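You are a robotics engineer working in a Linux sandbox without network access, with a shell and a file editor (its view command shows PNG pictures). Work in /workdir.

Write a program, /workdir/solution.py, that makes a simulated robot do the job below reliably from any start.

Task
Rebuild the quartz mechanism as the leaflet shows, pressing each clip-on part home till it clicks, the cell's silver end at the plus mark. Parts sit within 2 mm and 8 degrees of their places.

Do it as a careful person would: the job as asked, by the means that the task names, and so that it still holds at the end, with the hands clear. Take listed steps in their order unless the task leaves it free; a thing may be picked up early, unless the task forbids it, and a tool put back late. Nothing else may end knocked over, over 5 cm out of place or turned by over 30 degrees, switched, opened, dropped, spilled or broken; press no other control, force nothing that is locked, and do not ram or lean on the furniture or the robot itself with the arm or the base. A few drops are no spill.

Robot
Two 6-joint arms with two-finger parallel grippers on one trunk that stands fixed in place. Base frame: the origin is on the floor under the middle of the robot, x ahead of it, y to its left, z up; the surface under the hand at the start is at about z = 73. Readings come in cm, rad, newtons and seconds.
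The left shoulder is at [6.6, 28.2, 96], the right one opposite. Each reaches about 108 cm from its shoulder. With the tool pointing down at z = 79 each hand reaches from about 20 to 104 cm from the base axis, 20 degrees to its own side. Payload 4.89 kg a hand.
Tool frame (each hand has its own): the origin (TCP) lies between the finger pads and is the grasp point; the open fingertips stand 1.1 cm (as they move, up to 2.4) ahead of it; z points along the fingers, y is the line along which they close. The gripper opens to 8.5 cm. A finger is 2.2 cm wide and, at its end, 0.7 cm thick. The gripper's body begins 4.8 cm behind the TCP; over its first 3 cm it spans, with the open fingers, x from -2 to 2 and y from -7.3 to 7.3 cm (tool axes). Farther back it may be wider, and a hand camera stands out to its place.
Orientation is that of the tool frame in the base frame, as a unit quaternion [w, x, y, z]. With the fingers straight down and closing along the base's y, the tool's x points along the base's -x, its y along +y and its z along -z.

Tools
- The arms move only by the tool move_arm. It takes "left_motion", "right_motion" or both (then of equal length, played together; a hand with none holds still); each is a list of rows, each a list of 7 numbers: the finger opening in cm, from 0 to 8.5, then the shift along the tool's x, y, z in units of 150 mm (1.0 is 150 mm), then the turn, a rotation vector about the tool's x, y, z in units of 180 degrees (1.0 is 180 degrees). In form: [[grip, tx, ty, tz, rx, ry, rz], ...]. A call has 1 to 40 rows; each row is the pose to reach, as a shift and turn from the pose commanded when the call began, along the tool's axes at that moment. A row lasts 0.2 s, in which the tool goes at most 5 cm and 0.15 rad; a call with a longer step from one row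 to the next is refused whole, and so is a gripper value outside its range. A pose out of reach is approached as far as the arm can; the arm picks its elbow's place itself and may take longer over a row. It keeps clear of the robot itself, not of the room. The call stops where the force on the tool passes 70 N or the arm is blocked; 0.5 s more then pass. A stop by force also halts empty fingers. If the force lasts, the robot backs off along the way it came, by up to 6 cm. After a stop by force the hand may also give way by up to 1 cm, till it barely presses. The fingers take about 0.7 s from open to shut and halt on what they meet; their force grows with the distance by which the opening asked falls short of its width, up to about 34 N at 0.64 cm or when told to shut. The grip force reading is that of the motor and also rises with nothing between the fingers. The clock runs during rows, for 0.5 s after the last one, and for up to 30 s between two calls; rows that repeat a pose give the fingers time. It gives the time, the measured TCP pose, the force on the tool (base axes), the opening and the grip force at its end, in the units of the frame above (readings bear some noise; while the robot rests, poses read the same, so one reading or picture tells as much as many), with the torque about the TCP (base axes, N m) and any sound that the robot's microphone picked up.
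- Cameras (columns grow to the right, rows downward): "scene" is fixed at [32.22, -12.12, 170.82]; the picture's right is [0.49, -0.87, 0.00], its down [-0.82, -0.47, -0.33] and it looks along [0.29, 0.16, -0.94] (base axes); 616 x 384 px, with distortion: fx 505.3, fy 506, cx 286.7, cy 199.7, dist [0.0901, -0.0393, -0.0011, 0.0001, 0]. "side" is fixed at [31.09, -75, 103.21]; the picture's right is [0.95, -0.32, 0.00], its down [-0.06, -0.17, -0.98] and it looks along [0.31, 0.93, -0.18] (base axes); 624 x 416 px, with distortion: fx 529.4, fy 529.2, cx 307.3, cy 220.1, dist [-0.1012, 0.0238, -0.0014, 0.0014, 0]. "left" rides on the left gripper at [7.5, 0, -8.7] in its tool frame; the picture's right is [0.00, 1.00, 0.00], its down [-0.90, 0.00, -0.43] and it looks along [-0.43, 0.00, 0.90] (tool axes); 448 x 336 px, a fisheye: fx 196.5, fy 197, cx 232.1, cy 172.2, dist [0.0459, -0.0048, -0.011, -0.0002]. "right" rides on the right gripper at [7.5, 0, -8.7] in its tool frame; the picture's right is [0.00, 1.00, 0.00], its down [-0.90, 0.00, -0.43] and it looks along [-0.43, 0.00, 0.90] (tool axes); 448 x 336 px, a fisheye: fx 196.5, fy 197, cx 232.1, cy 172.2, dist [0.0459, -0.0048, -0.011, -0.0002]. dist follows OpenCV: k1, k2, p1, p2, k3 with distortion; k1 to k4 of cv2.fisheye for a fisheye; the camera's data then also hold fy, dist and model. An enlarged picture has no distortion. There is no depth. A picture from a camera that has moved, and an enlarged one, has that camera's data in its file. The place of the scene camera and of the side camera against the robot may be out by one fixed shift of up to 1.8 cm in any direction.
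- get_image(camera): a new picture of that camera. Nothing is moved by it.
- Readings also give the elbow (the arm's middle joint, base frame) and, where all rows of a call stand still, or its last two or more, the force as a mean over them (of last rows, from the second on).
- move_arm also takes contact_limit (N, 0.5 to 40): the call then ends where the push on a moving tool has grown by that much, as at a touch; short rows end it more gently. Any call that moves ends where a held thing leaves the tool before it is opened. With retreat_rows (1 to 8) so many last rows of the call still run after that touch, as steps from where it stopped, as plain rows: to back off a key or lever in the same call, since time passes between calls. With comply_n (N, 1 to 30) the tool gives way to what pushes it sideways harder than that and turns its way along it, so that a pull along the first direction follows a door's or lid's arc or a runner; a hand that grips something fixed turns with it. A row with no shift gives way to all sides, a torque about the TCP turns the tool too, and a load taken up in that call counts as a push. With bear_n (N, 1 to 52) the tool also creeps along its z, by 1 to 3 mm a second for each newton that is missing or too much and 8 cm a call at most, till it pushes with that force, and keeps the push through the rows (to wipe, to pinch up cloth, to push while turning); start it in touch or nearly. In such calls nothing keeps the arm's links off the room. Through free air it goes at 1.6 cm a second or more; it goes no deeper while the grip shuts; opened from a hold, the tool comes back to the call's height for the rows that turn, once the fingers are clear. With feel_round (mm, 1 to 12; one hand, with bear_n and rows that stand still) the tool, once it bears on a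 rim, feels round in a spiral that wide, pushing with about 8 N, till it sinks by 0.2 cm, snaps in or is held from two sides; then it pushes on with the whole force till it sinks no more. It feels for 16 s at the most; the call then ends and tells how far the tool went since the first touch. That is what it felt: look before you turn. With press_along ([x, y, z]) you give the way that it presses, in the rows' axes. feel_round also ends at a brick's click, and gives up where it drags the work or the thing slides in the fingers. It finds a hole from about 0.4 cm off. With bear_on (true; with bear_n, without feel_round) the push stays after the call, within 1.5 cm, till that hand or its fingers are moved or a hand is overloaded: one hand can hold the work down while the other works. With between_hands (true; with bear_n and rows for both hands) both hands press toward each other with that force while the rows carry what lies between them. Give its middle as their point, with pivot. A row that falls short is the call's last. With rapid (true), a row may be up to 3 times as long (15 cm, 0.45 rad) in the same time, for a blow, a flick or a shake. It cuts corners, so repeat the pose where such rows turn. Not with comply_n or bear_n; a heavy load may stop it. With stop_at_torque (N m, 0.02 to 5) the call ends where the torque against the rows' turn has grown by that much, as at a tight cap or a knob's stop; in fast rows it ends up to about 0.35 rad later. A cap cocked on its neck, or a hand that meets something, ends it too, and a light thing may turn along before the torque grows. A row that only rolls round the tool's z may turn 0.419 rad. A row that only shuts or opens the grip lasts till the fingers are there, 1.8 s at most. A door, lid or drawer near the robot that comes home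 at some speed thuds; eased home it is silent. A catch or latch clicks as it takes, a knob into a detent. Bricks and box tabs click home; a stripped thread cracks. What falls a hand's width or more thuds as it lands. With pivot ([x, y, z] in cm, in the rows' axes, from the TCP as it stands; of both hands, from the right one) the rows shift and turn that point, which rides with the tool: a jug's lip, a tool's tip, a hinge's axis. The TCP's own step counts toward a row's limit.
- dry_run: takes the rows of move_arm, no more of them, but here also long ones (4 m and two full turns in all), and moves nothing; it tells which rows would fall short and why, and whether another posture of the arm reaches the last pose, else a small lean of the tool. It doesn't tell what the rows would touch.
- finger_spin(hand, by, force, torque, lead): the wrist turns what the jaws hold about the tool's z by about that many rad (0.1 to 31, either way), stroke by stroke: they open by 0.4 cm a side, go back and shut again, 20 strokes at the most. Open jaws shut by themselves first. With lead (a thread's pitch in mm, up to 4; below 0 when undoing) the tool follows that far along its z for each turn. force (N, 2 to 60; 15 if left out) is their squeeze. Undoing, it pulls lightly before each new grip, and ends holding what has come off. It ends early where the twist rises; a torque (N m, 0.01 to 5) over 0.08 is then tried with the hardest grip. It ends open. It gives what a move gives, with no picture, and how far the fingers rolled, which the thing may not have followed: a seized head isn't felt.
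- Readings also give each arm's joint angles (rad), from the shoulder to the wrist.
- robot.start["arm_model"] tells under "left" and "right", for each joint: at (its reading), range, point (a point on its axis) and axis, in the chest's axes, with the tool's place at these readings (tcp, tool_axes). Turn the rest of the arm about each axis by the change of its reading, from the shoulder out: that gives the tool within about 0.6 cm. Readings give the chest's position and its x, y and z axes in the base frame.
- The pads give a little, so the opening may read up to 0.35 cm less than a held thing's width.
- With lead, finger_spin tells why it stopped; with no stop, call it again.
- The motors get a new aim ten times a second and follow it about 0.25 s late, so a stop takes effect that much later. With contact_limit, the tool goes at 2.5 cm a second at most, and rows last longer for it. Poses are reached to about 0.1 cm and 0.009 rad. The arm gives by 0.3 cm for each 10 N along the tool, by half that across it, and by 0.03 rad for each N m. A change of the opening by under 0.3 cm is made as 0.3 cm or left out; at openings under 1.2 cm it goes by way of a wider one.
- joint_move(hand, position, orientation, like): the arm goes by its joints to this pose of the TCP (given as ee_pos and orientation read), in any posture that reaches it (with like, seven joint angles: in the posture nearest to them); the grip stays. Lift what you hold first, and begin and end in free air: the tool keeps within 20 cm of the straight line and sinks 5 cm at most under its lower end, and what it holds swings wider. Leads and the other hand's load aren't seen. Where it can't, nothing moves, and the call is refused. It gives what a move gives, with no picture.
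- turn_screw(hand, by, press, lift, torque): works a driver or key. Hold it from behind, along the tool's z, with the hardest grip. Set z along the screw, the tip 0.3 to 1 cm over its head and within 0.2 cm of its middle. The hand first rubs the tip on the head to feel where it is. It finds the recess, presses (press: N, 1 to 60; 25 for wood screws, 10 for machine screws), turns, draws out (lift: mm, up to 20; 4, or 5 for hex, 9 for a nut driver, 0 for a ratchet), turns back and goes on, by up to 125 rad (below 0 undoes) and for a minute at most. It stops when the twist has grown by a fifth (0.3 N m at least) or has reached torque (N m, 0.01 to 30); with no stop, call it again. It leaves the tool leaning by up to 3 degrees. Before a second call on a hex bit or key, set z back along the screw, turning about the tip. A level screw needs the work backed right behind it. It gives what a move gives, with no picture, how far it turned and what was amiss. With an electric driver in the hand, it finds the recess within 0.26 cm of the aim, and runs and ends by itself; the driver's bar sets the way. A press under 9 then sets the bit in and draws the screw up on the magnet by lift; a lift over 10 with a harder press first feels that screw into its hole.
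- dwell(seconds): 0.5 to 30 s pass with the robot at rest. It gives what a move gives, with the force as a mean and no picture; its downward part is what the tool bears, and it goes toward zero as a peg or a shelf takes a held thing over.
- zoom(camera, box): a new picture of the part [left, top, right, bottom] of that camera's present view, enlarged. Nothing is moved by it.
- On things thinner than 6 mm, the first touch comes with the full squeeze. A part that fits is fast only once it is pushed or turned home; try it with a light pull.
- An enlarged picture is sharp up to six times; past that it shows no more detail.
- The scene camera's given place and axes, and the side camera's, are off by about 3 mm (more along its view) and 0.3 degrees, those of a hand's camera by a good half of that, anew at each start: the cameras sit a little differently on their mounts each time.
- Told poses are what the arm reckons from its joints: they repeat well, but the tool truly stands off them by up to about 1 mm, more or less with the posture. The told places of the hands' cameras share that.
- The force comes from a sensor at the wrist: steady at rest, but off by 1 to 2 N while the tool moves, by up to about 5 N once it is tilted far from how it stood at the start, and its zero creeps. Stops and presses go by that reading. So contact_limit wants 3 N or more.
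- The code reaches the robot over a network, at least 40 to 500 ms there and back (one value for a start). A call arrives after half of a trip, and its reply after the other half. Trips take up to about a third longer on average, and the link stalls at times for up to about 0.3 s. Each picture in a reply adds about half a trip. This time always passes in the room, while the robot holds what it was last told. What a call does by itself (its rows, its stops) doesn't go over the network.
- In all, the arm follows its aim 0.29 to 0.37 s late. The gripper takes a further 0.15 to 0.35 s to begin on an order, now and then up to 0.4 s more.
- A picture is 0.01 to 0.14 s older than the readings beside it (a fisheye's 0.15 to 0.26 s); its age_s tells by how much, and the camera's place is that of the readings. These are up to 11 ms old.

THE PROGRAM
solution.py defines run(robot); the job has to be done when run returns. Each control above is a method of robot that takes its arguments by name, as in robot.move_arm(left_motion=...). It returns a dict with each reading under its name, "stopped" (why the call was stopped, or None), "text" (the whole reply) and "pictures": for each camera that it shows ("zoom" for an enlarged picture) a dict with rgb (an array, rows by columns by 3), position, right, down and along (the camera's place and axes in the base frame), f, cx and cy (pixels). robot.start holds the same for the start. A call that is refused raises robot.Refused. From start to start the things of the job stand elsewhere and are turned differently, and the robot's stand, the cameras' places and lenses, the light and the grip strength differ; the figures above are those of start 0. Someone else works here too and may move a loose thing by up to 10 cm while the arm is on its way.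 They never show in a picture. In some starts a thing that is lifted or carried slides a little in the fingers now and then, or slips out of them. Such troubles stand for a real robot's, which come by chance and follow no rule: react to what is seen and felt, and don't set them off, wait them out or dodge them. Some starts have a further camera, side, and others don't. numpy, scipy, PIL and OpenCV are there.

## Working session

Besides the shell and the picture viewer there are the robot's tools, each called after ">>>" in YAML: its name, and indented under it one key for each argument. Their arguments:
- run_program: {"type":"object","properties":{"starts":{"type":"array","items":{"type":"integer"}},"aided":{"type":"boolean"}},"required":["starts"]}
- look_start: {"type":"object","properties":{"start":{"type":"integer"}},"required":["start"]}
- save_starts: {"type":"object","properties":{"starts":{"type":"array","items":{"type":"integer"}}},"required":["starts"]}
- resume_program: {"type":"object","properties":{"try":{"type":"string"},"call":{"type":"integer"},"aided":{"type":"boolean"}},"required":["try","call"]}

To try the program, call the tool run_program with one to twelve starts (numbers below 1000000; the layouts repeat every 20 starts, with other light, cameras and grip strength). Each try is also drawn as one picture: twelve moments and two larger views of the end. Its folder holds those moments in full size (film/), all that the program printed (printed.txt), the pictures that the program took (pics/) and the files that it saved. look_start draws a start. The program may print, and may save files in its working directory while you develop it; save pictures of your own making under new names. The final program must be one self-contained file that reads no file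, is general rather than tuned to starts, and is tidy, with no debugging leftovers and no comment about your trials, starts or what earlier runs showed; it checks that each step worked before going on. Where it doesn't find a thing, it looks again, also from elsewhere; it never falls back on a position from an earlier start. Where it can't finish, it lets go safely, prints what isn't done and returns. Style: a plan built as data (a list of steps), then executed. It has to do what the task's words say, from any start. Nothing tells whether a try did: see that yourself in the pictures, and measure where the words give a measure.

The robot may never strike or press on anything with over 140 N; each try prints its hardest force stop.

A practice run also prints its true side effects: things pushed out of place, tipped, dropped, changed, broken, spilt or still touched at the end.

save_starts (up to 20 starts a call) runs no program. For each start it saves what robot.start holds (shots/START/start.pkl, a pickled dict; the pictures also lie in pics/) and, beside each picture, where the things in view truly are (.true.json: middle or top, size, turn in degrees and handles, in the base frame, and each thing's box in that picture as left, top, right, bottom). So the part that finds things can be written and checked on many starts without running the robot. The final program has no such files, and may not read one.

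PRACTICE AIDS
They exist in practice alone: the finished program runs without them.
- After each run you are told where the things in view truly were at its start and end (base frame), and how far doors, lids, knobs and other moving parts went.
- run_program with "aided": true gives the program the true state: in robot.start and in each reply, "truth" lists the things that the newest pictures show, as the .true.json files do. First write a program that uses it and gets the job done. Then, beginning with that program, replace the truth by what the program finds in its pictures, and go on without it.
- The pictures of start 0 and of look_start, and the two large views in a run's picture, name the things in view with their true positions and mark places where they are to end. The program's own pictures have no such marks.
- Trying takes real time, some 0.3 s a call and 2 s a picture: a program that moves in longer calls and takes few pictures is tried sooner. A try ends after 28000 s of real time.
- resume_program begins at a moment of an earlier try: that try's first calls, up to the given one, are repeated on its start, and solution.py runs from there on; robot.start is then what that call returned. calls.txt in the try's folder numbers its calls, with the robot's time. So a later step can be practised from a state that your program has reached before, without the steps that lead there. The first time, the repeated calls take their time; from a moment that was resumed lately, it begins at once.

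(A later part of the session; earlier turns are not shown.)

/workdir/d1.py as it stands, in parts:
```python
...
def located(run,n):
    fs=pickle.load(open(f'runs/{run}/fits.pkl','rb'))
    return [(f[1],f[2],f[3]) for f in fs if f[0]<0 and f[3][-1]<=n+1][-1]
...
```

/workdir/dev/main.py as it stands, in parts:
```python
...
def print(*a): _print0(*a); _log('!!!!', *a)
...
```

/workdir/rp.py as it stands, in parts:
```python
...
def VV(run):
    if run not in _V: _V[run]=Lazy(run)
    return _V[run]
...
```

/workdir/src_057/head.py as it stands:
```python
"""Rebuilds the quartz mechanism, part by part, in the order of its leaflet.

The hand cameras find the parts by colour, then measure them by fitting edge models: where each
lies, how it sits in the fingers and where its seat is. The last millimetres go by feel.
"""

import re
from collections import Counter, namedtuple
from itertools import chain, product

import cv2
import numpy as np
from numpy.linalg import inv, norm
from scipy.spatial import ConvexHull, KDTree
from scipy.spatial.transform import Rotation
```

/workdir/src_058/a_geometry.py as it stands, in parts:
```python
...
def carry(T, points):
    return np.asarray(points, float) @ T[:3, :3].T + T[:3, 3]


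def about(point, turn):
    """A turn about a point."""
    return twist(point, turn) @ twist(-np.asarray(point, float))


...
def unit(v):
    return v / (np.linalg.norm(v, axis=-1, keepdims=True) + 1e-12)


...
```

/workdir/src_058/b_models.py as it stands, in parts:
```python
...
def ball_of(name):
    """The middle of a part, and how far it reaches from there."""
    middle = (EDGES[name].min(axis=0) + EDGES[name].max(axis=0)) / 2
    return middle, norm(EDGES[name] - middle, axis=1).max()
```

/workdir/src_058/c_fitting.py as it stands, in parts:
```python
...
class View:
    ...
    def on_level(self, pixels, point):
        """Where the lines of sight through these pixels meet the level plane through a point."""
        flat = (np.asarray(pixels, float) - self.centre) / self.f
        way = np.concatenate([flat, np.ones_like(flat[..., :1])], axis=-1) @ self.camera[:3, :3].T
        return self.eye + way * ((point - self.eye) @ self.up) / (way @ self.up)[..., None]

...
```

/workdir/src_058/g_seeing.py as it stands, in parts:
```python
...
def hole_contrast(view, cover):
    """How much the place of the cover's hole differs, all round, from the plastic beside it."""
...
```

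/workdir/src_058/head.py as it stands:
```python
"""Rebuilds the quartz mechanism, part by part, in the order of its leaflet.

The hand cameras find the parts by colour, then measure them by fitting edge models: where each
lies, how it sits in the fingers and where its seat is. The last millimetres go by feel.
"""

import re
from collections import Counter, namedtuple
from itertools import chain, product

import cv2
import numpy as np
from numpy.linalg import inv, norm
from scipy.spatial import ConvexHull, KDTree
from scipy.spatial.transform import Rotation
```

```bash
cd /workdir; ls; ls -d */058* 2>/dev/null | head; cat vp.py; cat d1.py; cat dev/main.py
```

```text
base.py
brief.py
build.py
crop.py
d1.py
d2.py
d3.py
d4.py
d5.py
d6.py
d7.py
d8.py
dev
drops.py
ed.py
ev.py
ev0.pkl
ev0.txt
ev0x.pkl
ev1.pkl
ev1.txt
ev1x.pkl
evp.py
evs.pkl
evs.py
fin.py
fin0.pkl
fin0.txt
fin1.pkl
fin1.txt
gp.py
housing.pkl
housing2.pkl
l1.py
lib.py
loc.py
locs.pkl
m1.py
m10.py
m11.py
m12.py
m13.py
m14.py
m15.py
m16.py
m17.py
m18.py
m19.py
m2.py
m20.py
m21.py
m22.py
m23.py
m24.py
m25.py
m3.py
m30.py
m31.py
m32.py
m33.py
m34.py
m35.py
m36.py
m37.py
m4.py
m5.py
m6.py
m7.py
m8.py
m9.py
meas.py
off.py
p50.py
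p51.py
p52.py
p53.py
pics
pl.py
pl0.txt
pl1.txt
pl2.py
pr.py
r1.py
r10.txt
r11.txt
r1_0.pkl
r1_1.pkl
r2.py
r3.py
r4.py
r5.py
r6.py
r7.py
r8.py
rl.py
rp.py
runs
shots
show.py
sm.py
solution.py
src
src_032
src_038
src_041
src_042
src_049
src_052
src_055
src_056
src_057
src_058
st1.py
start0
sv.py
sv0.txt
sv1.txt
t1.py
t10.py
t2.py
t3.py
t4.py
t5.py
t6.py
t7.pkl
t7.py
t8.py
t9.py
tri.py
unused.py
util.py
v
vp.py
runs/058_start11
runs/058_start12
runs/058_start135
runs/058_start17
runs/058_start23
runs/058_start28
runs/058_start43
runs/058_start61
runs/058_start63
runs/058_start83
"""vp.py RUN_startN call...: the zoom pictures of these calls -> v/a.png"""
import sys,pickle,glob
from PIL import Image
d='/workdir/runs/'+sys.argv[1]
ns=[v['n'] for v in pickle.load(open(d+'/views.pkl','rb'))]
fs=sorted(glob.glob(d+'/pics/*_zoom.png'),key=lambda f:int(f.split('/')[-1].split('_')[0]))
want=[int(a) for a in sys.argv[2:]]
W=Image.new('RGB',(480*min(len(want),3),480*((len(want)+2)//3)))
for k,n in enumerate(want): W.paste(Image.open(fs[ns.index(n)]).convert('RGB').resize((480,480),Image.BICUBIC),(480*(k%3),480*(k//3)))
W.save('/workdir/v/a.png')
from rp import *
import sys
def located(run,n):
    fs=pickle.load(open(f'runs/{run}/fits.pkl','rb'))
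    return [(f[1],f[2],f[3]) for f in fs if f[0]<0 and f[3][-1]<=n+1][-1]
if __name__=='__main__':
    run,n=sys.argv[1],int(sys.argv[2])
    sc,hands,rest,v=state(run,n); name,T,pics=located(run,n); V=[VV(run)[p] for p in pics]
    T=sc.settled(name,T,V); sc.where[name]=T; hand=hands[0] if V[0].side=='right' else hands[1]
    print(name,T.round(2),V[0].side)
    others=sc.surroundings(name)
    part,standing=PARTS[name],plumbed(T,T[:3,2],T[:3,3])
    ft=standing@pose(z=-part.grip[2,3])@part.grip; top=carry(inv(ft)@T,(0,0,1.82))
    print('top',top,'foot',carry(inv(ft),T[:3,3]), 'twist',hand.twist_of(hand_at(ft,0)),hand.reaches(hand_at(ft,0)))
    for op in 2*abs(top[1])+np.array([1,.6]): print(op,lowest_tips(others,ft,part.width,op))
    t0=time.time(); print(describe(name,choose_grasp(name,T,others,sc.leaflet(),hand,[])),time.time()-t0)
    t0=time.time(); print(len(pushes(name,T,others,hand)),time.time()-t0)
    cv2.imwrite('v/a.png',np.hstack([overlay(x,ALL_ROUND[name],T,ball_of(name)[1]+2.2,330) for x in V])[...,::-1])
    t0=time.time(); w=nudges(name,T,others,hand,np.random.default_rng(0)); H=inv(sc.where['housing']); print(len(w),time.time()-t0)
    for p in w[:6]: print(round(p.merit,2),carry(H@p.pose,(0,0,-tip_depth(0))).round(1),(H[:3,:3]@p.shift).round(1),round(np.degrees(np.arcsin(-p.pose[2,0]))))
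    print('part',carry(H@T,ball_of(name)[0]).round(1))

# ======== development wrapper
import resource as _res, time as _time, pickle as _pickle, sys as _sys, traceback as _tb
from PIL import Image as _Image
_LOG, _OUT = [], open('log.txt', 'w', buffering=1)
_print0, _T0 = print, _time.time()
def _log(*a): _print0(*a, file=_OUT)
def print(*a): _print0(*a); _log('!!!!', *a)
class Traced:
    def __init__(s, robot):
        s._r = robot; s.start = robot.start; s.Refused = robot.Refused; s.n = 0; s.t = 0; s.truth = None
    def __getattr__(s, name):
        f = getattr(s._r, name)
        def call(**kw):
            rep = s.last = f(**kw); s.n += 1; s.truth = rep.get('truth'); s.truth = s.truth.get('things') if isinstance(s.truth, dict) else s.truth
            if name == 'move_arm':
                side = 'left' if 'left_motion' in kw else 'right'; s.t = rep['clock']
                rows = kw.get(side + '_motion'); opt = ' '.join(f'{k[:3]}{v}' for k, v in kw.items() if 'motion' not in k)
                extra = [l[:l.find(';')] if l.startswith('stopped') else l for l in rep['text'].splitlines() if not l.startswith(('left', 'right', 'clock', 'chest')) and l.strip()]
                _log(f" c{s.n} t{rep['clock']:.0f} {side[0]} n{len(rows)} g{rows[-1][0]:.2f} {opt} -> {rep[side+'_ee_pos']} gap {rep[side+'_finger_gap']} F {rep.get(side+'_mean force', rep[side+'_contact_force'])}", ' | '.join(extra)[:260])
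            elif 'heard' in rep['text'].lower(): _log(' c%d' % s.n, name, 'HEARD', rep['text'][-200:])
            return rep
        return call
_fit0, _count = fit, [0]
def _overlay(v, items, shades=(), scale=2):
    im = cv2.resize((255 * (v.rgb / 255.) ** 0.7).astype(np.uint8), None, fx=scale, fy=scale, interpolation=cv2.INTER_CUBIC)
    for k, (shape, T) in enumerate(items):
        E = v.outline(shape, T, shades, 3)
        if not len(E): continue
        uv = np.round((v.trace(E, T)[0] + .5) * scale - .5).astype(int); im[uv[:, 1], uv[:, 0]] = im[uv[:, 1], uv[:, 0] + 1] = (0, 255, 0)
    return im[::-1, ::-1]
def _name(shape):
    return 'housing' if shape is HOUSING else next((k for k, v in SHAPES.items() if v is shape), 'other')
_FITS = []
def fit(shape, T, views, play, shades=(), **kw):
    out = _fit0(shape, T, views, play, shades, **kw); _count[0] += 1
    F = kw.get('frame', T); d = untwist(inv(F) @ out.pose @ inv(T) @ F); dp = F[:3, :3].T @ (out.pose[:3, 3] - T[:3, 3])
    if re.search(r'likeness|locate', _sys._getframe(1).f_code.co_qualname): return out
    _log(f"   fit{_count[0]} {_name(shape)} {_sys._getframe(1).f_code.co_qualname.split('.')[1]} pic{[getattr(v,'n','?') for v in views]} sup {out.support:.2f} at {out.pose[:3,3].round(3)} yaw {np.degrees(yaw_of(out.pose)):.1f} d {dp.round(2)} r {np.degrees(d[3:]).round(1)}")
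    _FITS.append((_count[0], shape if _name(shape) == 'other' else _name(shape), out.pose, [v.n for v in views], [(_name(s), P) for s, P in shades if _name(s) != 'other']))
    return out
_look0 = Hand.look
def _look(self, *a, **k):
    v = _look0(self, *a, **k); v.n = self.robot.n
    _LOG.append(dict(n=v.n, side=self.side, at=self.at, gap=self.gap, camera=v.camera, f=v.f, c=v.centre, row=v.finger_row))
    return v
Hand.look = _look
_find0 = TablePlan.find
def _find(self, mark, count=1):
    fs = _find0(self, mark, count); f = fs[0]; _log('   find', next((k for k, v in MARKS.items() if v is mark), 'board'), round(f.support, 2), f.pose[:3, 3].round(1), round(np.degrees(yaw_of(f.pose)))); return fs
_lik0 = Scene.likeliest
def _lik(self, name, plan):
    f = _lik0(self, name, plan); _log('   LIKELIEST', name, round(f.support, 2), None if f.pose is None else f.pose[:3, 3].round(1)); return f
Scene.likeliest = _lik
_hc0 = hole_contrast
def hole_contrast(v, T):
    c = _hc0(v, T); _log('   HOLE', round(c, 2)); return c
TablePlan.find = _find
_held0 = Scene.measure_held
def _held(self, name, hand, held, view):
    f = _held0(self, name, hand, held, view); out = f.pose; _log('   HELD', name, out[:3, 3].round(3), 'change', (out - held)[:3, 3].round(3), 'tilt', np.degrees(np.arcsin(out[:2, 2])).round(1), 'sup', round(f.support, 2), 'pic', view.n)
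    for t in hand.robot.truth or []:
        if t['name'] == name: _log('   TRUE', t['centre'], t['tilt'], 'inhand', carry(inv(hand.at), t['centre']).round(2), 'seen', carry(out, (0, 0, t['size'][2] / 2)).round(2))
    return f
Scene.measure_held = _held
_seated0 = Workshop.seated_hand
def _seated(self, name, housing):
    out = _seated0(self, name, housing); _log('   HOME', out[:3, 3].round(3)); return out
Workshop.seated_hand = _seated
_locate0 = locate
def locate(name, views, around, changes, hints):
    t0 = _time.process_time(); f = _locate0(name, views, around, changes, hints); T = f.pose; c = carry(T, ball_of(name)[0])
    t = next((t for t in _ROBOT[0].truth or [] if t['name'] == name), None)
    _log('   LOCATE', name, 'pics', [v.n for v in views], 'around', around.round(1), 'sup', round(f.support, 2), 'share', round(float(changes.share(cloud_of(name, T))), 2), 'at', c.round(2), 'tilt', round(np.degrees(np.arccos(T[2, 2].clip(-1, 1)))), 'TRUE', t and (t['centre'], t['tilt']), f'{_time.process_time() - t0:.0f}s')
    _FITS.append((-views[0].n, name, T, [v.n for v in views], [])); _save()
    return f
_places0 = Changes.places
def _places(self, size, near):
    out = _places0(self, size, near); _log('   PLACES pic', self.view.n, [list(map(float, p[:2].round(1))) for p in out], 'near', near.round(1)); cv2.imwrite(f'chg{self.view.n}.png', np.uint8(255 * self.image)); return out
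Changes.places = _places
_choose0 = choose_grasp
def choose_grasp(name, T, others, leaflet, hand, failed):
    t0 = _time.process_time(); g = _choose0(name, T, others, leaflet, hand, failed)
    if _QUIET: return g
    _log('   GRASP', name, g and f'merit {g.merit:.2f} w {g.width:.2f} op {g.opening:.2f} usual {g.usual} grounded {g.grounded} light {g.light} at {g.pose[:3, 3].round(2)} head {np.degrees(yaw_of(g.pose)):.0f} pitch {np.degrees(np.arcsin(-g.pose[2, 0])):.0f} roll {np.degrees(np.arcsin(g.pose[2, 1])):.0f} lay {laying(name, g.held, g.width).cost:.2f}', f'{_time.process_time() - t0:.0f}s')
    return g
_lay0 = Workshop.lay_down
def _lay(self, name):
    cost, L, propped = laying(name, self.held, self.grasp.width); P = L @ self.held
    _log(f'   LAY {name} cost {cost:.2f} {"PROP" * propped} pitch {np.degrees(np.arcsin(-L[2, 0])):.0f} roll {np.degrees(np.arcsin(L[2, 1])):.0f} tilt {np.degrees(np.arccos(P[2, 2].clip(-1, 1))):.0f} drop {cloud_of(name, P)[:, 2].min():.2f}'); _lay0(self, name)
    _log('   LAY at', self.astray.round(2), 'head', round(np.degrees(yaw_of(self.hand.at))))
Workshop.lay_down = _lay
_work0 = Workshop.work_left
def _work(self, name, T, propped):
    global _QUIET
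    _QUIET = True; out = _work0(self, name, T, propped); _QUIET = False; _log('   WORK', round(out, 2), propped, T[:3, 3].round(1)); return out
Workshop.work_left, _QUIET = _work, False
_pushes0 = pushes
def pushes(name, T, others, hand):
    t0 = _time.process_time(); w = _pushes0(name, T, others, hand); d = w and w[0]
    _log('   GRASP push', name, len(w), d and (d.force, d.shift.round(1)), f'{_time.process_time() - t0:.0f}s'); return w
_nudges0 = nudges
def nudges(*a):
    t0 = _time.process_time(); w = _nudges0(*a); d = w and w[0]
    _log('   GRASP nudge', len(w), d and (round(d.merit, 2), d.shift.round(1)), f'{_time.process_time() - t0:.0f}s'); return w
_plg0 = Workshop.planned_grasp
def _plg(self, name, *shift):
    global _QUIET
    was = _QUIET; _QUIET = was or bool(shift); out = _plg0(self, name, *shift); _QUIET = was; return out
Workshop.planned_grasp = _plg
_board0 = Scene.measure_board
def _board(self, board, view):
    out = _board0(self, board, view); p = view.eye * (1, 1, 0); r = _ROBOT[0]
    _log('   LAY board shift', (carry(out, p) - p).round(2), round(np.degrees(yaw_of(out)), 1), 'pic', view.n, [(t['centre'], t['tilt']) for t in r.truth or [] if t['centre'][2] > 78]); return out
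Scene.measure_board = _board
_left0 = Workshop.left_behind
def _left(self, name):
    out = _left0(self, name); _log('   GRASP left_behind', out, [(t['centre'], t['tilt']) for t in _ROBOT[0].truth or [] if t['name'] == name]); return out
Workshop.left_behind = _left
_ROBOT = []
def _state(shop):
    return dict(n=shop.hands[0].robot.n, scene=shop.scene.__dict__, hands=[{k: v for k, v in h.__dict__.items() if k != 'robot'} for h in shop.hands], hand=shop.hands.index(shop.hand) if shop.hand else None,
                rest={k: tuple(v) if isinstance(v, Grasp) else [tuple(g) for g in v] if k == 'failed' else v for k, v in shop.__dict__.items() if k not in ('hands', 'scene', 'hand', 'backing', 'before')},
                before=shop.before and (shop.hands.index(shop.before[0]), shop.before[1], {k: v for k, v in shop.before[2].__dict__.items() if k not in ('shades', 'maps')}))
def _save():
    _pickle.dump(_LOG, open('views.pkl', 'wb'))
    _pickle.dump([(i, s if isinstance(s, str) else 'other', P, n, sh) for i, s, P, n, sh in _FITS], open('fits.pkl', 'wb'))
def _wrap(action):
    f = getattr(Workshop, action)
    def g(self, subject=None):
        if _sys._getframe(1).f_code.co_name == 'attempt':
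            r = self.hands[0].robot; _log(f'== {action} {subject} c{r.n} t{r.t:.0f}', f'rss {_res.getrusage(0).ru_maxrss >> 10} real {_time.time() - _T0:.0f}' if action == 'take' else '')
            if action == 'take': _pickle.dump(_state(self), open(f'ck{r.n}.pkl', 'wb')); _save()
        return f(self, subject)
    setattr(Workshop, action, g)
for _a in {s.action for s in make_plan()} | {'recover', 'put_back'}: _wrap(_a)
np.set_printoptions(suppress=True)
_run0, _init0, _plan0 = run, Workshop.__init__, make_plan
def run(robot):
    global make_plan
    robot = Traced(robot); _ROBOT.append(robot)
    if RESUME:
        st = _pickle.load(open(RESUME, 'rb')); robot.n = st['n']
        def init(self, robot):
            self.hands = [Hand.__new__(Hand) for _ in range(2)]; self.scene = Scene(); self.scene.__dict__.update(st['scene']); self.__dict__.update(st['rest']); self.backing = None; self.misses = 0; self.spots = []; self.lot = np.random.default_rng(0); self.pressed = self.outdated = False
            for h, d in zip(self.hands, st['hands']): h.__dict__.update(d); h.robot = robot
            self.hand = None if st['hand'] is None else self.hands[st['hand']]
            self.grasp = self.grasp and Grasp(*self.grasp); self.failed = [Grasp(*g) for g in self.failed]; self.before = None
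            if st['before']:
                v = View.__new__(View); v.__dict__.update(st['before'][2], shades=[], maps={}); self.before = self.hands[st['before'][0]], st['before'][1], v
        Workshop.__init__ = init
        make_plan = lambda: [s for s in _plan0()[3:] if s.subject not in st['scene']['placed']]
    try: _run0(robot)
    except Exception: _log(_tb.format_exc()); raise
    finally: _save(); _print0('sim time', robot.t, 'cpu', round(_time.process_time()))
RESUME = None
```

```bash
cd /workdir; sed -n 40,135p src/b_models.py
```

```text
                  box(*clip, 2.576, 4.126, 0, 0.49)]
    return shape


def gear_shape(teeth, tip, height):
    angles = (np.arange(teeth)[:, None] + [-0.44, -0.17, 0.17, 0.44]) * 2 * np.pi / teeth
    outline = np.dstack([np.cos(angles), np.sin(angles)]) * (tip - np.array([[0.11], [0], [0], [0.11]]))
    return [Prism(outline.reshape(-1, 2), 0, 0.135, foot=False),
            Post(0, 0, 0.28, 0.4 if height > 1 else 0.15, height, bore=0.14, rims=(1,))]


BRIDGE = [(-2.4, -4.4), (-1.6, -4.4), (-0.8, -3), (2, -3.3), (3.6, -4.4), (4.4, -4.4), (4.4, -3.6),
          (0.2, 0.3), (-0.8, 0.3), (-2.2, -0.9), (-3.2, -2.2), (-3.2, -2.9)]
BRIDGE_MIDDLE = np.array([0.0, -2.05])
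COVER_HOLE = np.array([2.89, 1.46])


def bridge_shape():
    holes = [(*(at - BRIDGE_MIDDLE), 0.2) for at in np.array(PILLARS)]
    bumps = [Post(*(at[:2] - BRIDGE_MIDDLE), 0.24, 0.266, 0.296, rims=(1,))
             for at in np.array(list(ARBORS.values())[:5])]
    return [Prism(BRIDGE - BRIDGE_MIDDLE, 0, 0.266, holes)] + bumps


HOUSING = housing_shape()
SHAPES = {
    "stator plate": [Prism([(-0.476, -1.906), (1.939, -1.906), (1.939, -0.148), (0.482, -0.148),
                            (0.482, 1.94), (-0.476, 1.94)], 0, 0.145,
                           [(0, -1.525, 0.211), (0, 1.525, 0.211), (1.2, -1.025, 0.554)])],
    "rotor": [Post(0, 0, 0.453, 0, 0.184), Post(0, 0, 0.38, 0.184, 0.5, rims=()),
              Post(0, 0, 0.28, 0.5, 1.85, bore=0.14, rims=(1,))],
    "copper coil": [box(-0.486, 0.486, -1.917, 1.917, 0, 0.148, holes=[(0, -1.525, 0.2), (0, 1.525, 0.2)]),
                    box(-0.5, 0.5, 1.047, 1.138, 0.148, 1.248), box(-0.5, 0.5, -1.138, -1.047, 0.148, 1.248)],
    "circuit card": [box(-1.9, 1.9, -0.083, 0.083, 0, 1.85)],
    "white gear": gear_shape(40, 1.26, 1.57),
    "yellow gear": gear_shape(46, 1.465, 1.36),
    "blue gear": gear_shape(43, 1.36, 1.14),
    "red gear": gear_shape(49, 1.56, 0.91),
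    "green gear": gear_shape(26, 0.86, 0.92),
    "bridge plate": bridge_shape(),
    "silver contact": [box(-0.064, 0.064, -0.6, 0.6, 0.18, 1.8)],
    "gold contact": [box(-0.064, 0.064, -0.6, 0.6, 0.18, 1.8)],
    "smoky cover": [box(-5.03, 5.03, -2.925, 2.925, 0, 2.05, holes=[(*COVER_HOLE, 0.3)])],
    "hanger plate": [Prism([(-1.5, -0.5), (1.5, -0.5), (1.5, 1.4), (0.7, 2.5), (-0.7, 2.5), (-1.5, 1.4)],
                           0, 0.135, [(-0.8, 0, 0.224), (0.8, 0, 0.224), (0, 1.5, 0.425)])],
    "setting wheel": [Post(0, 0, 0.75, 0, 1.03), Post(0, 0, 0.75, 1.03, 1.13, top=0.65, rims=(1,))],
    "red cell": [Turned(post, twist((0, 0, 0.72), (0, np.pi / 2, 0))) for post in (
        Post(0, 0, 0.72, -2.42, 1.364), Post(0, 0, 0.72, 1.364, 2.42, rims=(1,)), Post(0, 0, 0.266, 2.42, 2.525))],
}

CONTACT_FOOT = [box(-0.064, 0.064, -0.6, 0.6, 0.18, 1.36)]
DOME = Post(0, 1.23, 0.35, 0.064, 0.16, top=0.08, rims=(0,))


def ring(x, y, r, z):
    return Post(x, y, r, z - 0.001, z, rims=(1,))


def toothless(wheel, hub):
    r = norm(wheel.outline, axis=1).mean()
    return [Post(0, 0, r, 0, 0.135), ring(0, 0, r - 0.155, 0.137), ring(0, 0, 0.17, 0), hub,
            Post(0, 0, 0.38 if hub.z0 > 0.2 else 0.28, 0.135, hub.z0, rims=())]


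def slot_plate(half, face, height, marks, yaw=0.0):
    """A plate that stands on its tapered foot, with marks on one face."""
    foot = Prism([(0.1 - half, 0), (half - 0.1, 0), (half, 0.18), (-half, 0.18)], -0.02, 0.02, foot=False)
    return [Turned(solid, pose(yaw=yaw) @ twist(turn=(np.pi / 2, 0, 0)))
            for solid in (box(-half, half, 0.18, height, -face, face), foot, *marks)]


# The parts as they look from any side.
ALL_ROUND = {
    **SHAPES,
    **{name: toothless(*shape) for name, shape in SHAPES.items() if "gear" in name},
    **{name: SHAPES[name] + [ring(0, 0, 0.17, 0)] for name in ("rotor", "setting wheel")},
    "copper coil": SHAPES["copper coil"] + [
        Turned(Post(0, 0, 0.47, -1.04, 1.04, rims=()), twist((0, 0, 0.7), (np.pi / 2, 0, 0)))],
    "circuit card": slot_plate(1.9, 0.083, 1.9, [
        Post(0.4, 1.15, 0.35, 0.083, 0.25, top=0.22, rims=(0,)),
        *(box(x, x + 0.3, 0.2, 0.7, 0.085, 0.085) for x in (-1.55, -1.05, 0.85, 1.35)),
        Turned(Post(0, 0, 0.13, -1.62, -0.8), twist((0, 1.35, 0.16), (0, np.pi / 2, 0)))]),
    "silver contact": slot_plate(0.6, 0.064, 1.8, [DOME], np.pi / 2),
    "gold contact": slot_plate(0.6, 0.064, 1.8, [DOME], -np.pi / 2),
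}

# The boards hold these parts ready, on pegs or leaning in slots. Their frames lie on the table.
BOARDS = {
    "parts board": {"stator plate": (1.54, 5.47, 1.86), "copper coil": (-7.86, -0.94, 1.86),
                    "bridge plate": (-6.05, 5.01, 1.86), "hanger plate": (7.34, 4.15, 1.86),
                    "circuit card": (-2.71, -0.97, 1.0), "gold contact": (2.92, -1.0, 1.0),
                    "silver contact": (7.16, -1.0, 1.0)},
    "gear board": {"blue gear": (-5.5, 2.84, 1.86), "red gear": (5.5, 2.84, 1.86),
                   "green gear": (0.0, -2.75, 1.86)},
}
SLOTS = {"circuit card": socket(-1.99, 1.99, -0.15, 0.15, 0.39, 0.38, 0, 0.65),
```

```bash
cd /workdir; ls runs/058_start87 | head -30; grep -n -i "cover" runs/058_start87/log.txt | cut -c1-220 | sed -n 1,45p; sed -n 1,40p src/b_models.py
```

```text
calls.txt
chg335.png
chg380.png
chg396.png
chg447.png
chg491.png
chg540.png
ck124.pkl
ck148.pkl
ck172.pkl
ck193.pkl
ck215.pkl
ck237.pkl
ck265.pkl
ck28.pkl
ck290.pkl
ck315.pkl
ck333.pkl
ck356.pkl
ck364.pkl
ck372.pkl
ck394.pkl
ck423.pkl
ck431.pkl
ck439.pkl
ck468.pkl
ck476.pkl
ck484.pkl
ck516.pkl
ck524.pkl
93:   find smoky cover 0.63 [60.3  7.2 73. ] 12
94:   LIKELIEST smoky cover 0.39 [60.3  7.2 73. ]
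583:== take smoky cover c315 t484 rss 324 real 571
586:   fit239 smoky cover measure pic[319] sup 0.91 at [60.338  7.157 72.987] yaw 17.1 d [ 0.    0.02 -0.01] r [ 0.  -0.   1.1]
587:   fit240 smoky cover measure pic[319] sup 0.90 at [60.338  7.157 72.988] yaw 17.1 d [ 0.02  0.11 -0.01] r [ 0.  -0.  -2.9]
588:   fit241 smoky cover measure pic[319] sup 0.23 at [60.144  7.298 73.   ] yaw 13.2 d [-0.02 -0.05 -0.  ] r [-0.  -0.   1.2]
598:== examine smoky cover c326 t502 
601:   fit242 smoky cover measure_held pic[328] sup 0.66 at [59.223  9.788 80.702] yaw -89.7 d [-0.02  0.01 -0.  ] r [-0.   0.3  0.2]
602:   fit243 smoky cover measure_held pic[328] sup 0.67 at [59.225  9.737 80.647] yaw -89.9 d [-0.05 -0.   -0.05] r [-0.   0.4 -0.3]
603:   fit244 smoky cover measure_held pic[328] sup 0.84 at [59.224  9.788 80.596] yaw -89.9 d [ 0.08 -0.    0.14] r [-0.  -0.7 -0.3]
604:   HELD smoky cover [ 0.002  0.007 -2.804] change [-0.023  0.007 -0.111] tilt [-0.4  0. ] sup 0.84 pic 328
605:== line_up smoky cover c328 t507 
608:   fit245 smoky cover measure_held pic[330] sup 0.29 at [72.231  2.818 78.063] yaw -90.0 d [ 0.03 -0.01 -0.  ] r [-0.   0.3 -0. ]
609:   fit246 smoky cover measure_held pic[330] sup 0.68 at [72.239  2.802 77.535] yaw -90.1 d [-0.01 -0.01 -0.03] r [ 0.   0.  -0.2]
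610:   fit247 smoky cover measure_held pic[330] sup 0.58 at [72.216  3.104 77.589] yaw -89.9 d [ 0.01 -0.02  0.02] r [-0.  -2.7  0. ]
611:   HELD smoky cover [ 0.02  -0.01  -3.335] change [ 0.018 -0.017 -0.531] tilt [-0.1  0. ] sup 0.68 pic 330
614:!!!! line_up (smoky cover): stopped in row 6 (right hand): the held thing left the tool; the commanded pose is now the measured one
615:== recover smoky cover c331 t513 
618:== take smoky cover c333 t516 rss 324 real 598
624:   LOCATE smoky cover pics [337, 339, 341] around [60.5  1.9 74.2] sup 0.78 share 0.56 at [60.21  4.4  73.82] tilt 4 TRUE None 15s
625:   GRASP smoky cover merit 3.32 w 5.88 op 6.78 usual True grounded False light False at [60.08  4.4  75.46] head 90 pitch -0 roll -4 lay 0.50 0s
633:== examine smoky cover c348 t558 
636:   fit425 smoky cover measure_held pic[350] sup 0.51 at [59.29   9.819 80.671] yaw -89.6 d [-0.05 -0.07 -0.01] r [ 0.  -0.3  0.2]
637:   fit426 smoky cover measure_held pic[350] sup 0.61 at [59.304  9.768 80.623] yaw -89.8 d [-0.05 -0.01 -0.05] r [ 0.   0.7 -0.2]
638:   fit427 smoky cover measure_held pic[350] sup 0.58 at [59.305  9.612 80.621] yaw -89.8 d [ 0.11 -0.02  0.2 ] r [ 0.   0.6 -0.2]
639:   HELD smoky cover [-0.073 -0.066 -2.719] change [-0.045 -0.066 -0.008] tilt [-0.3 -0. ] sup 0.51 pic 350
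640:== line_up smoky cover c350 t561 
643:   fit428 smoky cover measure_held pic[352] sup 0.63 at [72.232  2.78  78.066] yaw -90.0 d [ 0.01  0.   -0.01] r [ 0.  -0.2  0.1]
644:   fit429 smoky cover measure_held pic[352] sup 0.47 at [72.126  2.743 78.196] yaw -90.1 d [ 0.04 -0.06  0.13] r [ 0.   1.2 -0.1]
645:   fit430 smoky cover measure_held pic[352] sup 0.49 at [72.193  3.034 77.947] yaw -90.0 d [-0.04 -0.02 -0.12] r [-0.   1.4  0. ]
646:   HELD smoky cover [-0.066 -0.064 -2.724] change [ 0.007  0.002 -0.005] tilt [-0.5 -0. ] sup 0.63 pic 352
651:!!!! line_up (smoky cover): the way down is blocked for the smoky cover
652:== recover smoky cover c355 t567 
654:== take smoky cover c356 t569 rss 324 real 660
655:== examine smoky cover c356 t569 
658:   fit432 smoky cover measure_held pic[358] sup 0.59 at [59.232  9.765 80.744] yaw -90.3 d [-0.04 -0.01 -0.02] r [ 0.   0.6 -0.1]
659:   fit433 smoky cover measure_held pic[358] sup 0.62 at [59.235  9.741 80.717] yaw -90.4 d [-0.02 -0.   -0.03] r [-0.   0.4 -0.1]
660:   fit434 smoky cover measure_held pic[358] sup 0.59 at [59.234  9.594 80.715] yaw -90.4 d [ 0.11 -0.    0.22] r [ 0.   0.2 -0.1]
661:   HELD smoky cover [-0.111 -0.076 -2.736] change [-0.038 -0.01  -0.017] tilt [ 0.3 -0. ] sup 0.59 pic 358
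662:== line_up smoky cover c358 t572 
665:   fit435 smoky cover measure_held pic[360] sup 0.66 at [72.194  2.855 78.033] yaw -90.2 d [ 0.01  0.01 -0.  ] r [ 0.  -0.3  0.1]
666:   fit436 smoky cover measure_held pic[360] sup 0.56 at [72.099  2.861 78.161] yaw -89.9 d [ 0.01 -0.07  0.13] r [-0.   1.   0.3]
667:   fit437 smoky cover measure_held pic[360] sup 0.64 at [72.165  2.573 77.933] yaw -89.8 d [ 0.08 -0.11  0.15] r [0.  1.3 0.4]
668:   HELD smoky cover [-0.101 -0.068 -2.736] change [ 0.01   0.008 -0.   ] tilt [ 0. -0.] sup 0.66 pic 360
673:!!!! line_up (smoky cover): the way down is blocked for the smoky cover
# ---------------------------------------------------------------- shapes, in cm
# The housing's frame: x to the plus mark, y to the cell, z up from its floor.

def peg(x, y, r, z0, z1, tip=0.05):
    return [Post(x, y, r, z0, z1 - 0.21, rims=(0,)), Post(x, y, r, z1 - 0.21, z1, top=tip, rims=(1,))]


def socket(x0, x1, y0, y1, wall_x, wall_y, z0=0.0, z1=0.485):
    return [box(x0 - wall_x, x1 + wall_x, y0 - wall_y, y1 + wall_y, z0, z1), box(x0, x1, y0, y1, z1, z1)]


ARBORS = {"rotor": (-2.7, -2.5, 0.0), "white gear": (-1.7, -1.309, 0.294),
          "yellow gear": (-0.269, -2.309, 0.514), "blue gear": (0.992, -1.248, 0.735),
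          "red gear": (2.302, -2.558, 0.956), "green gear": (2.9, -0.337, 0.956)}
PILLARS = [(-2.0, -4.0), (4.0, -4.0), (-0.3, -0.1)]
FLOOR_HEIGHT = 1.47
RIM = 0.39


def housing_shape():
    arm, bar = 0.357, 0.07
    plus = np.array([(arm, -bar), (arm, bar), (bar, bar)])
    plus = np.vstack([plus @ pose(yaw=k * np.pi / 2)[:2, :2].T for k in range(4)])
    shape = [box(-5.04, 5.04, -4.752, 4.836, RIM, RIM), box(-4.813, 4.813, -4.525, 4.609, RIM, RIM),
             box(-4.813, 4.813, 0.95, 1.106, 0, 0.4), box(-1.39, 1.39, 4.836, 5.867, 0, 0),
             Prism(plus + (3.897, 3.428), 0, 0), box(-4.242, -3.58, 3.469, 3.787, 0, 0)]
    shape += socket(-2.653, 1.253, 0.534, 0.789, 0.19, 0.166)
    for name, (x, y, z) in ARBORS.items():
        shape += peg(x, y, 0.122, z, 3.4 if name == "green gear" else 1.8, 0.04)
        shape += [Post(x, y, 0.28, 0, z)] if z else []
    for x, y in PILLARS:
        shape += [Post(x, y, 0.3, 0, 1.935)] + peg(x, y, 0.147, 1.935, 2.365)
    shape += peg(-3.9, -3.0, 0.149, 0, 0.814) + peg(-3.9, 0.05, 0.149, 0, 0.814)
    for side in (-1, 1):
        shape += peg(side * 4.63, -4.33, 0.197, 0, 1.1, 0.08) + peg(side * 4.63, 0.73, 0.197, 0, 1.1, 0.08)
        shape += peg(side * 0.8, 5.397, 0.175, 0, 0.604)
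        shape += socket(*sorted((side * 2.583, side * 2.801)), 2.709, 3.993, 0.185, 0.202)
        clip = sorted((side * 1.514, side * 1.888))
        shape += [box(*clip, 2.314, 2.576, 0, 1.245), box(*clip, 4.126, 4.389, 0, 1.245),
                  box(*clip, 2.576, 4.126, 0, 0.49)]
```

```bash
cd /workdir; python3 vp.py 058_start87 337 339 341; cat rp.py; ls runs/058_start87/*.json runs/058_start87/*.txt
```

```text
"""replay helper: state of a run at a take"""
import os,re,time
os.environ['OMP_NUM_THREADS']=os.environ['OPENBLAS_NUM_THREADS']='1'
from off import *
cv2.setNumThreads(1)
_V={}
def VV(run):
    if run not in _V: _V[run]=Lazy(run)
    return _V[run]
class Lazy:
    def __init__(s,run):
        d=f'/workdir/runs/{run}'; log=pickle.load(open(d+'/views.pkl','rb')); fs=sorted(glob.glob(d+'/pics/*_zoom.png'),key=lambda f:int(f.split('/')[-1].split('_')[0]))
        s.d={l['n']:(l,f) for l,f in zip(log,fs[:len(log)])}
    def __getitem__(s,n):
        l,f=s.d[n]; v=View(dict(rgb=np.array(Image.open(f).convert('RGB')),f=l['f'],cx=l['c'][0],cy=l['c'][1]),l['camera'],[(finger_shape(l['gap']),l['at'])])
        v.n,v.at,v.gap,v.side,v.finger_row=l['n'],l['at'],l['gap'],l['side'],l.get('row',np.inf); return v
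def state(run,n):
    """the state at the last take that began at or before call n"""
    k=max(k for k in (int(f.split('ck')[-1][:-4]) for f in glob.glob(f'runs/{run}/ck*.pkl')) if k<=n)
    st=pickle.load(open(f'runs/{run}/ck{k}.pkl','rb')); sc=Scene(); sc.__dict__.update(st['scene']); hands=[Hand.__new__(Hand) for _ in range(2)]
    for h,d in zip(hands,st['hands']): h.__dict__.update(d)
    v=None
    if st['before']: v=View.__new__(View); v.__dict__.update(st['before'][2],shades=[],maps={})
    return sc,hands,st['rest'],v
def describe(name,g):
    if not g: return 'NO GRASP'
    s=f"m{g.merit:.2f} w{g.width:.2f} op{g.opening:.1f} {'U'*g.usual}{'G'*int(g.grounded)}{'L'*int(g.light)} pitch {np.degrees(np.arcsin(-g.pose[2,0])):.0f} roll {np.degrees(np.arcsin(g.pose[2,1])):.0f}"
    if not g.usual:
        c,L,pr=laying(name,g.held,g.width); P=L@g.held
        s+=f" LAY {'P'*pr} c{c:.2f} pitch {np.degrees(np.arcsin(-L[2,0])):.0f} roll {np.degrees(np.arcsin(L[2,1])):.0f} tilt {np.degrees(np.arccos(P[2,2].clip(-1,1))):.0f} drop {cloud_of(name,P)[:,2].min():.2f}"
    return s
def overlay(v,shape,T,r,size=230):
    c=carry(T,np.mean([s.edges(np.array([9,9,30.]),.2)[:,:3].mean(0) for s in shape],0)); p=v.project(c); h=r*v.f/norm(v.eye-c); k=2*h/size
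    im=cv2.warpAffine(gam(v.rgb,.75),np.array([[k,0,p[0]-h],[0,k,p[1]-h]]),(size,size),flags=cv2.INTER_CUBIC|cv2.WARP_INVERSE_MAP)
    E=v.outline(shape,T,(),4*k)
    for u in ((v.trace(E,T)[0]-p+h)/k if len(E) else []): cv2.circle(im,tuple(np.round(u).astype(int)),0,(0,255,0),-1)
    return im[::-1,::-1]
runs/058_start87/calls.txt
runs/058_start87/log.txt
runs/058_start87/printed.txtls: cannot access 'runs/058_start87/*.json': No such file or directory
```

View /workdir/v/a.png

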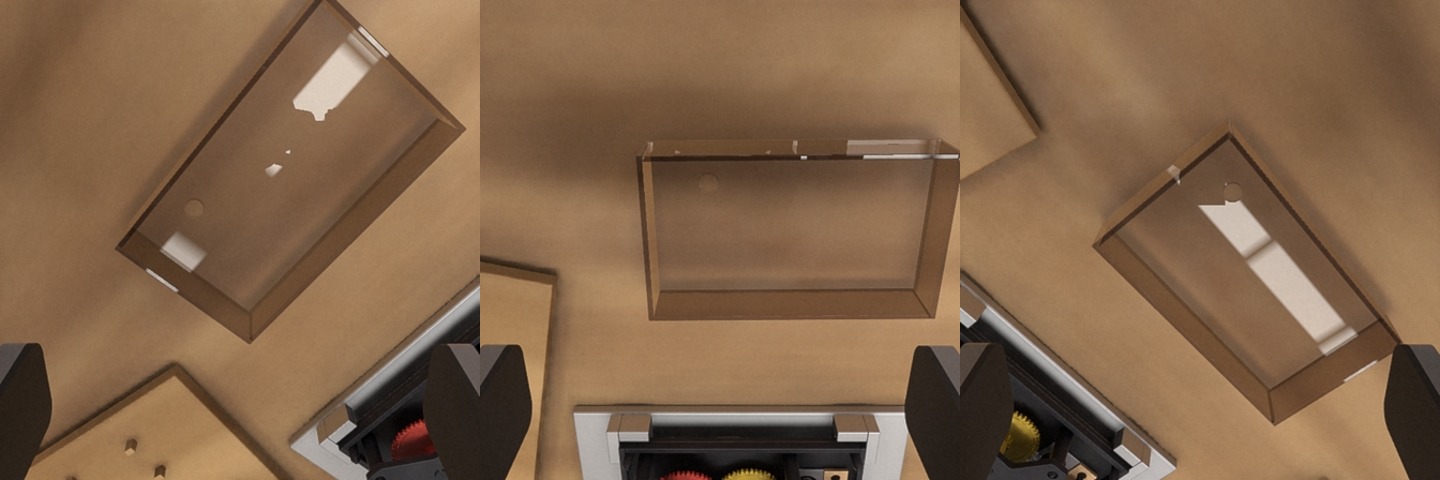

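```bash
cd /workdir; cat > d9.py <<'E'
from rp import *
from d1 import located
run='058_start87'
name,T,pics=located(run,341); V=[VV(run)[p] for p in pics]
print(name,pics,T.round(2), V[0].size)
middle=ball_of(name)[0]
flips = [about(middle, np.pi * axis) for axis in np.vstack([np.zeros(3), np.eye(3)])]
for f in flips: print([round(hole_contrast(v,T@f),3) for v in V])
px=np.array([[194,208],[708-480,183],[1233-960,192]])
A=np.zeros((3,3));b=np.zeros(3)
for v,p in zip(V,px):
    p=(p+.5)*v.size/480-.5
    q=v.on_level(p,np.array([0,0,73.])); d=unit(q-v.eye); M=np.eye(3)-np.outer(d,d); A+=M; b+=M@v.eye
h=np.linalg.solve(A,b); print('hole',h.round(2),carry(inv(T),h).round(2))
for n in (319,):
    pass
E
cat off.py | head -20; python3 d9.py; grep -n "HOLE" runs/058_start87/log.txt | head; grep -n "LOCATE smoky" runs/0[45]*/log.txt | cut -c1-200
```

```text
"""offline helpers: exec src, load logged views"""
import glob, pickle, numpy as np
from util import *
exec(open('/workdir/src/head.py').read() + ''.join('\n' + open(p).read() for p in sorted(glob.glob('/workdir/src/?_*.py'))))
np.set_printoptions(suppress=True, precision=3, linewidth=170)
def views_of(d):
    d = sorted(glob.glob(f'/workdir/runs/{d}'))[0]
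    log = pickle.load(open(d + '/views.pkl', 'rb')); fs = sorted(glob.glob(d + '/pics/*_zoom.png'), key=lambda f: int(f.split('/')[-1].split('_')[0])); out = []
    for l, f in zip(log, fs[-len(log):]):
        v = View(dict(rgb=np.array(Image.open(f).convert('RGB')), f=l['f'], cx=l['c'][0], cy=l['c'][1]), l['camera'], [(finger_shape(l['gap']), l['at'])])
        v.n, v.at, v.gap, v.side = l['n'], l['at'], l['gap'], l['side']; out.append(v)
    return out
_views_of = views_of
def views_of(d):
    out = _views_of(d); d = sorted(glob.glob(f'/workdir/runs/{d}'))[0]; log = {l['n']: l for l in pickle.load(open(d + '/views.pkl', 'rb'))}
    for v in out: v.finger_row = log[v.n].get('row', np.inf)
    return out
PAL = {"wood": (170,130,80), "smoke": (110,70,30), "white": (255,255,255), "dark": (20,20,20), "yellow": (255,230,0), "blue": (60,110,255), "green": (0,200,0), "red": (255,0,0), "copper": (200,80,0), "gold": (150,150,0), "steel": (150,150,170)}
def plan_image(plan, k=0):
    return sum(plan.layers[k][t][..., None] * np.array(PAL[t]) for t in plan.layers[k])[::-1, ::-1]
smoky cover [337, 339, 341] [[ 0.01  1.   -0.08 60.29]
 [-1.    0.01 -0.    4.41]
 [-0.    0.08  1.   72.8 ]
 [ 0.    0.    0.    1.  ]] [448 448]
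[np.float32(0.105), np.float32(0.138), np.float32(0.063)]
[np.float32(0.189), np.float32(0.08), np.float32(0.204)]
[np.float32(0.036), np.float32(0.039), np.float32(0.019)]
[np.float32(0.019), np.float32(0.057), np.float32(0.104)]
hole [58.67  1.49 73.03] [ 2.91 -1.61  0.36]
589:   HOLE 0.37
590:   HOLE 0.08
runs/041_start0/log.txt:1811:   LOCATE smoky cover pics [1371, 1373, 1375] around [54.8 11.6 74.2] sup 0.94 share 0.78 at [54.22 10.5  74.04] tilt 0 TRUE ([54.2, 10.5, 74.1], 0) 15s
runs/041_start4/log.txt:1924:   LOCATE smoky cover pics [1690, 1692, 1694] around [39.3 26.3 74.2] sup 0.98 share 0.51 at [39.27 22.69 74.01] tilt 0 TRUE ([39.3, 22.7, 74.1], 0) 11s
runs/051_start1/log.txt:1066:   LOCATE smoky cover pics [713, 715, 717] around [39.3 14.4 74.2] sup 0.94 share 1.0 at [39.72 15.3  74.62] tilt 7 TRUE ([39.8, 15.4, 74.6], 6) 13s
runs/051_start10/log.txt:916:   LOCATE smoky cover pics [562, 564, 566] around [53.4 -9.3 74.2] sup 0.9 share 0.85 at [ 53.56 -10.25  73.96] tilt 0 TRUE ([53.6, -10.2, 74.1], 0) 13s
runs/051_start14/log.txt:929:   LOCATE smoky cover pics [580, 582, 584] around [50.5  8.4 74.2] sup 0.86 share 0.99 at [50.32  8.02 74.57] tilt 7 TRUE ([50.3, 8.1, 74.7], 7) 13s
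runs/051_start14/log.txt:952:   LOCATE smoky cover pics [601, 603, 605] around [44.3 16.3 74.2] sup 0.9 share 0.93 at [44.23 16.19 74.05] tilt 0 TRUE ([44.3, 16.2, 74.1], 0) 13s
runs/051_start16/log.txt:963:   LOCATE smoky cover pics [609, 611, 613] around [58.9 22.5 74.2] sup 0.86 share 0.53 at [62.08 20.61 73.96] tilt 3 TRUE ([62.1, 20.5, 74.1], 0) 12s
runs/051_start8/log.txt:1520:   LOCATE smoky cover pics [967, 969, 971] around [ 47.  -14.7  74.2] sup 1.01 share 0.68 at [ 45.68 -18.4   73.98] tilt 0 TRUE ([45.7, -18.4, 74.1], 0) 13s
runs/051_start8/log.txt:1627:   LOCATE smoky cover pics [1020, 1022, 1024] around [48.4  7.3 74.2] sup 0.91 share 1.0 at [48.44  7.24 74.27] tilt 0 TRUE ([48.5, 7.3, 74.3], 2) 12s
runs/055_start61/log.txt:631:   LOCATE smoky cover pics [339, 341, 343] around [40.1 10.4 74.2] sup 0.9 share 1.0 at [40.37 10.97 74.01] tilt 0 TRUE None 17s
runs/056_start69/log.txt:634:   LOCATE smoky cover pics [345, 347, 349] around [39.5 20.2 81.8] sup 0.93 share 0.0 at [39.53 18.59 73.96] tilt 0 TRUE None 16s
runs/057_start135/log.txt:720:   LOCATE smoky cover pics [423, 425, 427] around [37.   8.8 76.5] sup 0.83 share 0.22 at [36.7   8.67 73.95] tilt 0 TRUE None 15s
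runs/058_start11/log.txt:607:   LOCATE smoky cover pics [329, 331, 333] around [61.5 26.9 81.8] sup 0.9 share 0.0 at [64.11 29.8  73.89] tilt 2 TRUE None 14s
runs/058_start87/log.txt:624:   LOCATE smoky cover pics [337, 339, 341] around [60.5  1.9 74.2] sup 0.78 share 0.56 at [60.21  4.4  73.82] tilt 4 TRUE None 15s
runs/058_start87/log.txt:713:   LOCATE smoky cover pics [382, 384, 386] around [58.2  5.  74.2] sup 0.79 share 0.66 at [58.13  4.91 74.04] tilt 0 TRUE None 13s
runs/058_start87/log.txt:731:   LOCATE smoky cover pics [398, 400, 402] around [58.1  4.9 73.6] sup 0.1 share 0.32 at [58.21  3.81 77.73] tilt 0 TRUE None 13s
runs/058_start87/log.txt:735:   LOCATE smoky cover pics [404, 406, 408] around [53.7 -1.4 74.2] sup 0.74 share 0.97 at [53.4  -2.14 74.05] tilt 0 TRUE None 13s
runs/058_start87/log.txt:820:   LOCATE smoky cover pics [449, 451, 453] around [58.2  5.  74. ] sup 0.77 share 0.66 at [58.21  4.96 74.03] tilt 0 TRUE None 13s
runs/058_start87/log.txt:908:   LOCATE smoky cover pics [493, 495, 497] around [58.2  5.  74.1] sup 0.78 share 0.65 at [58.17  4.92 74.05] tilt 0 TRUE None 14s
runs/058_start87/log.txt:1009:   LOCATE smoky cover pics [542, 544, 546] around [58.1  5.  74.2] sup 0.76 share 0.67 at [58.1   5.09 74.05] tilt 0 TRUE None 14s
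```

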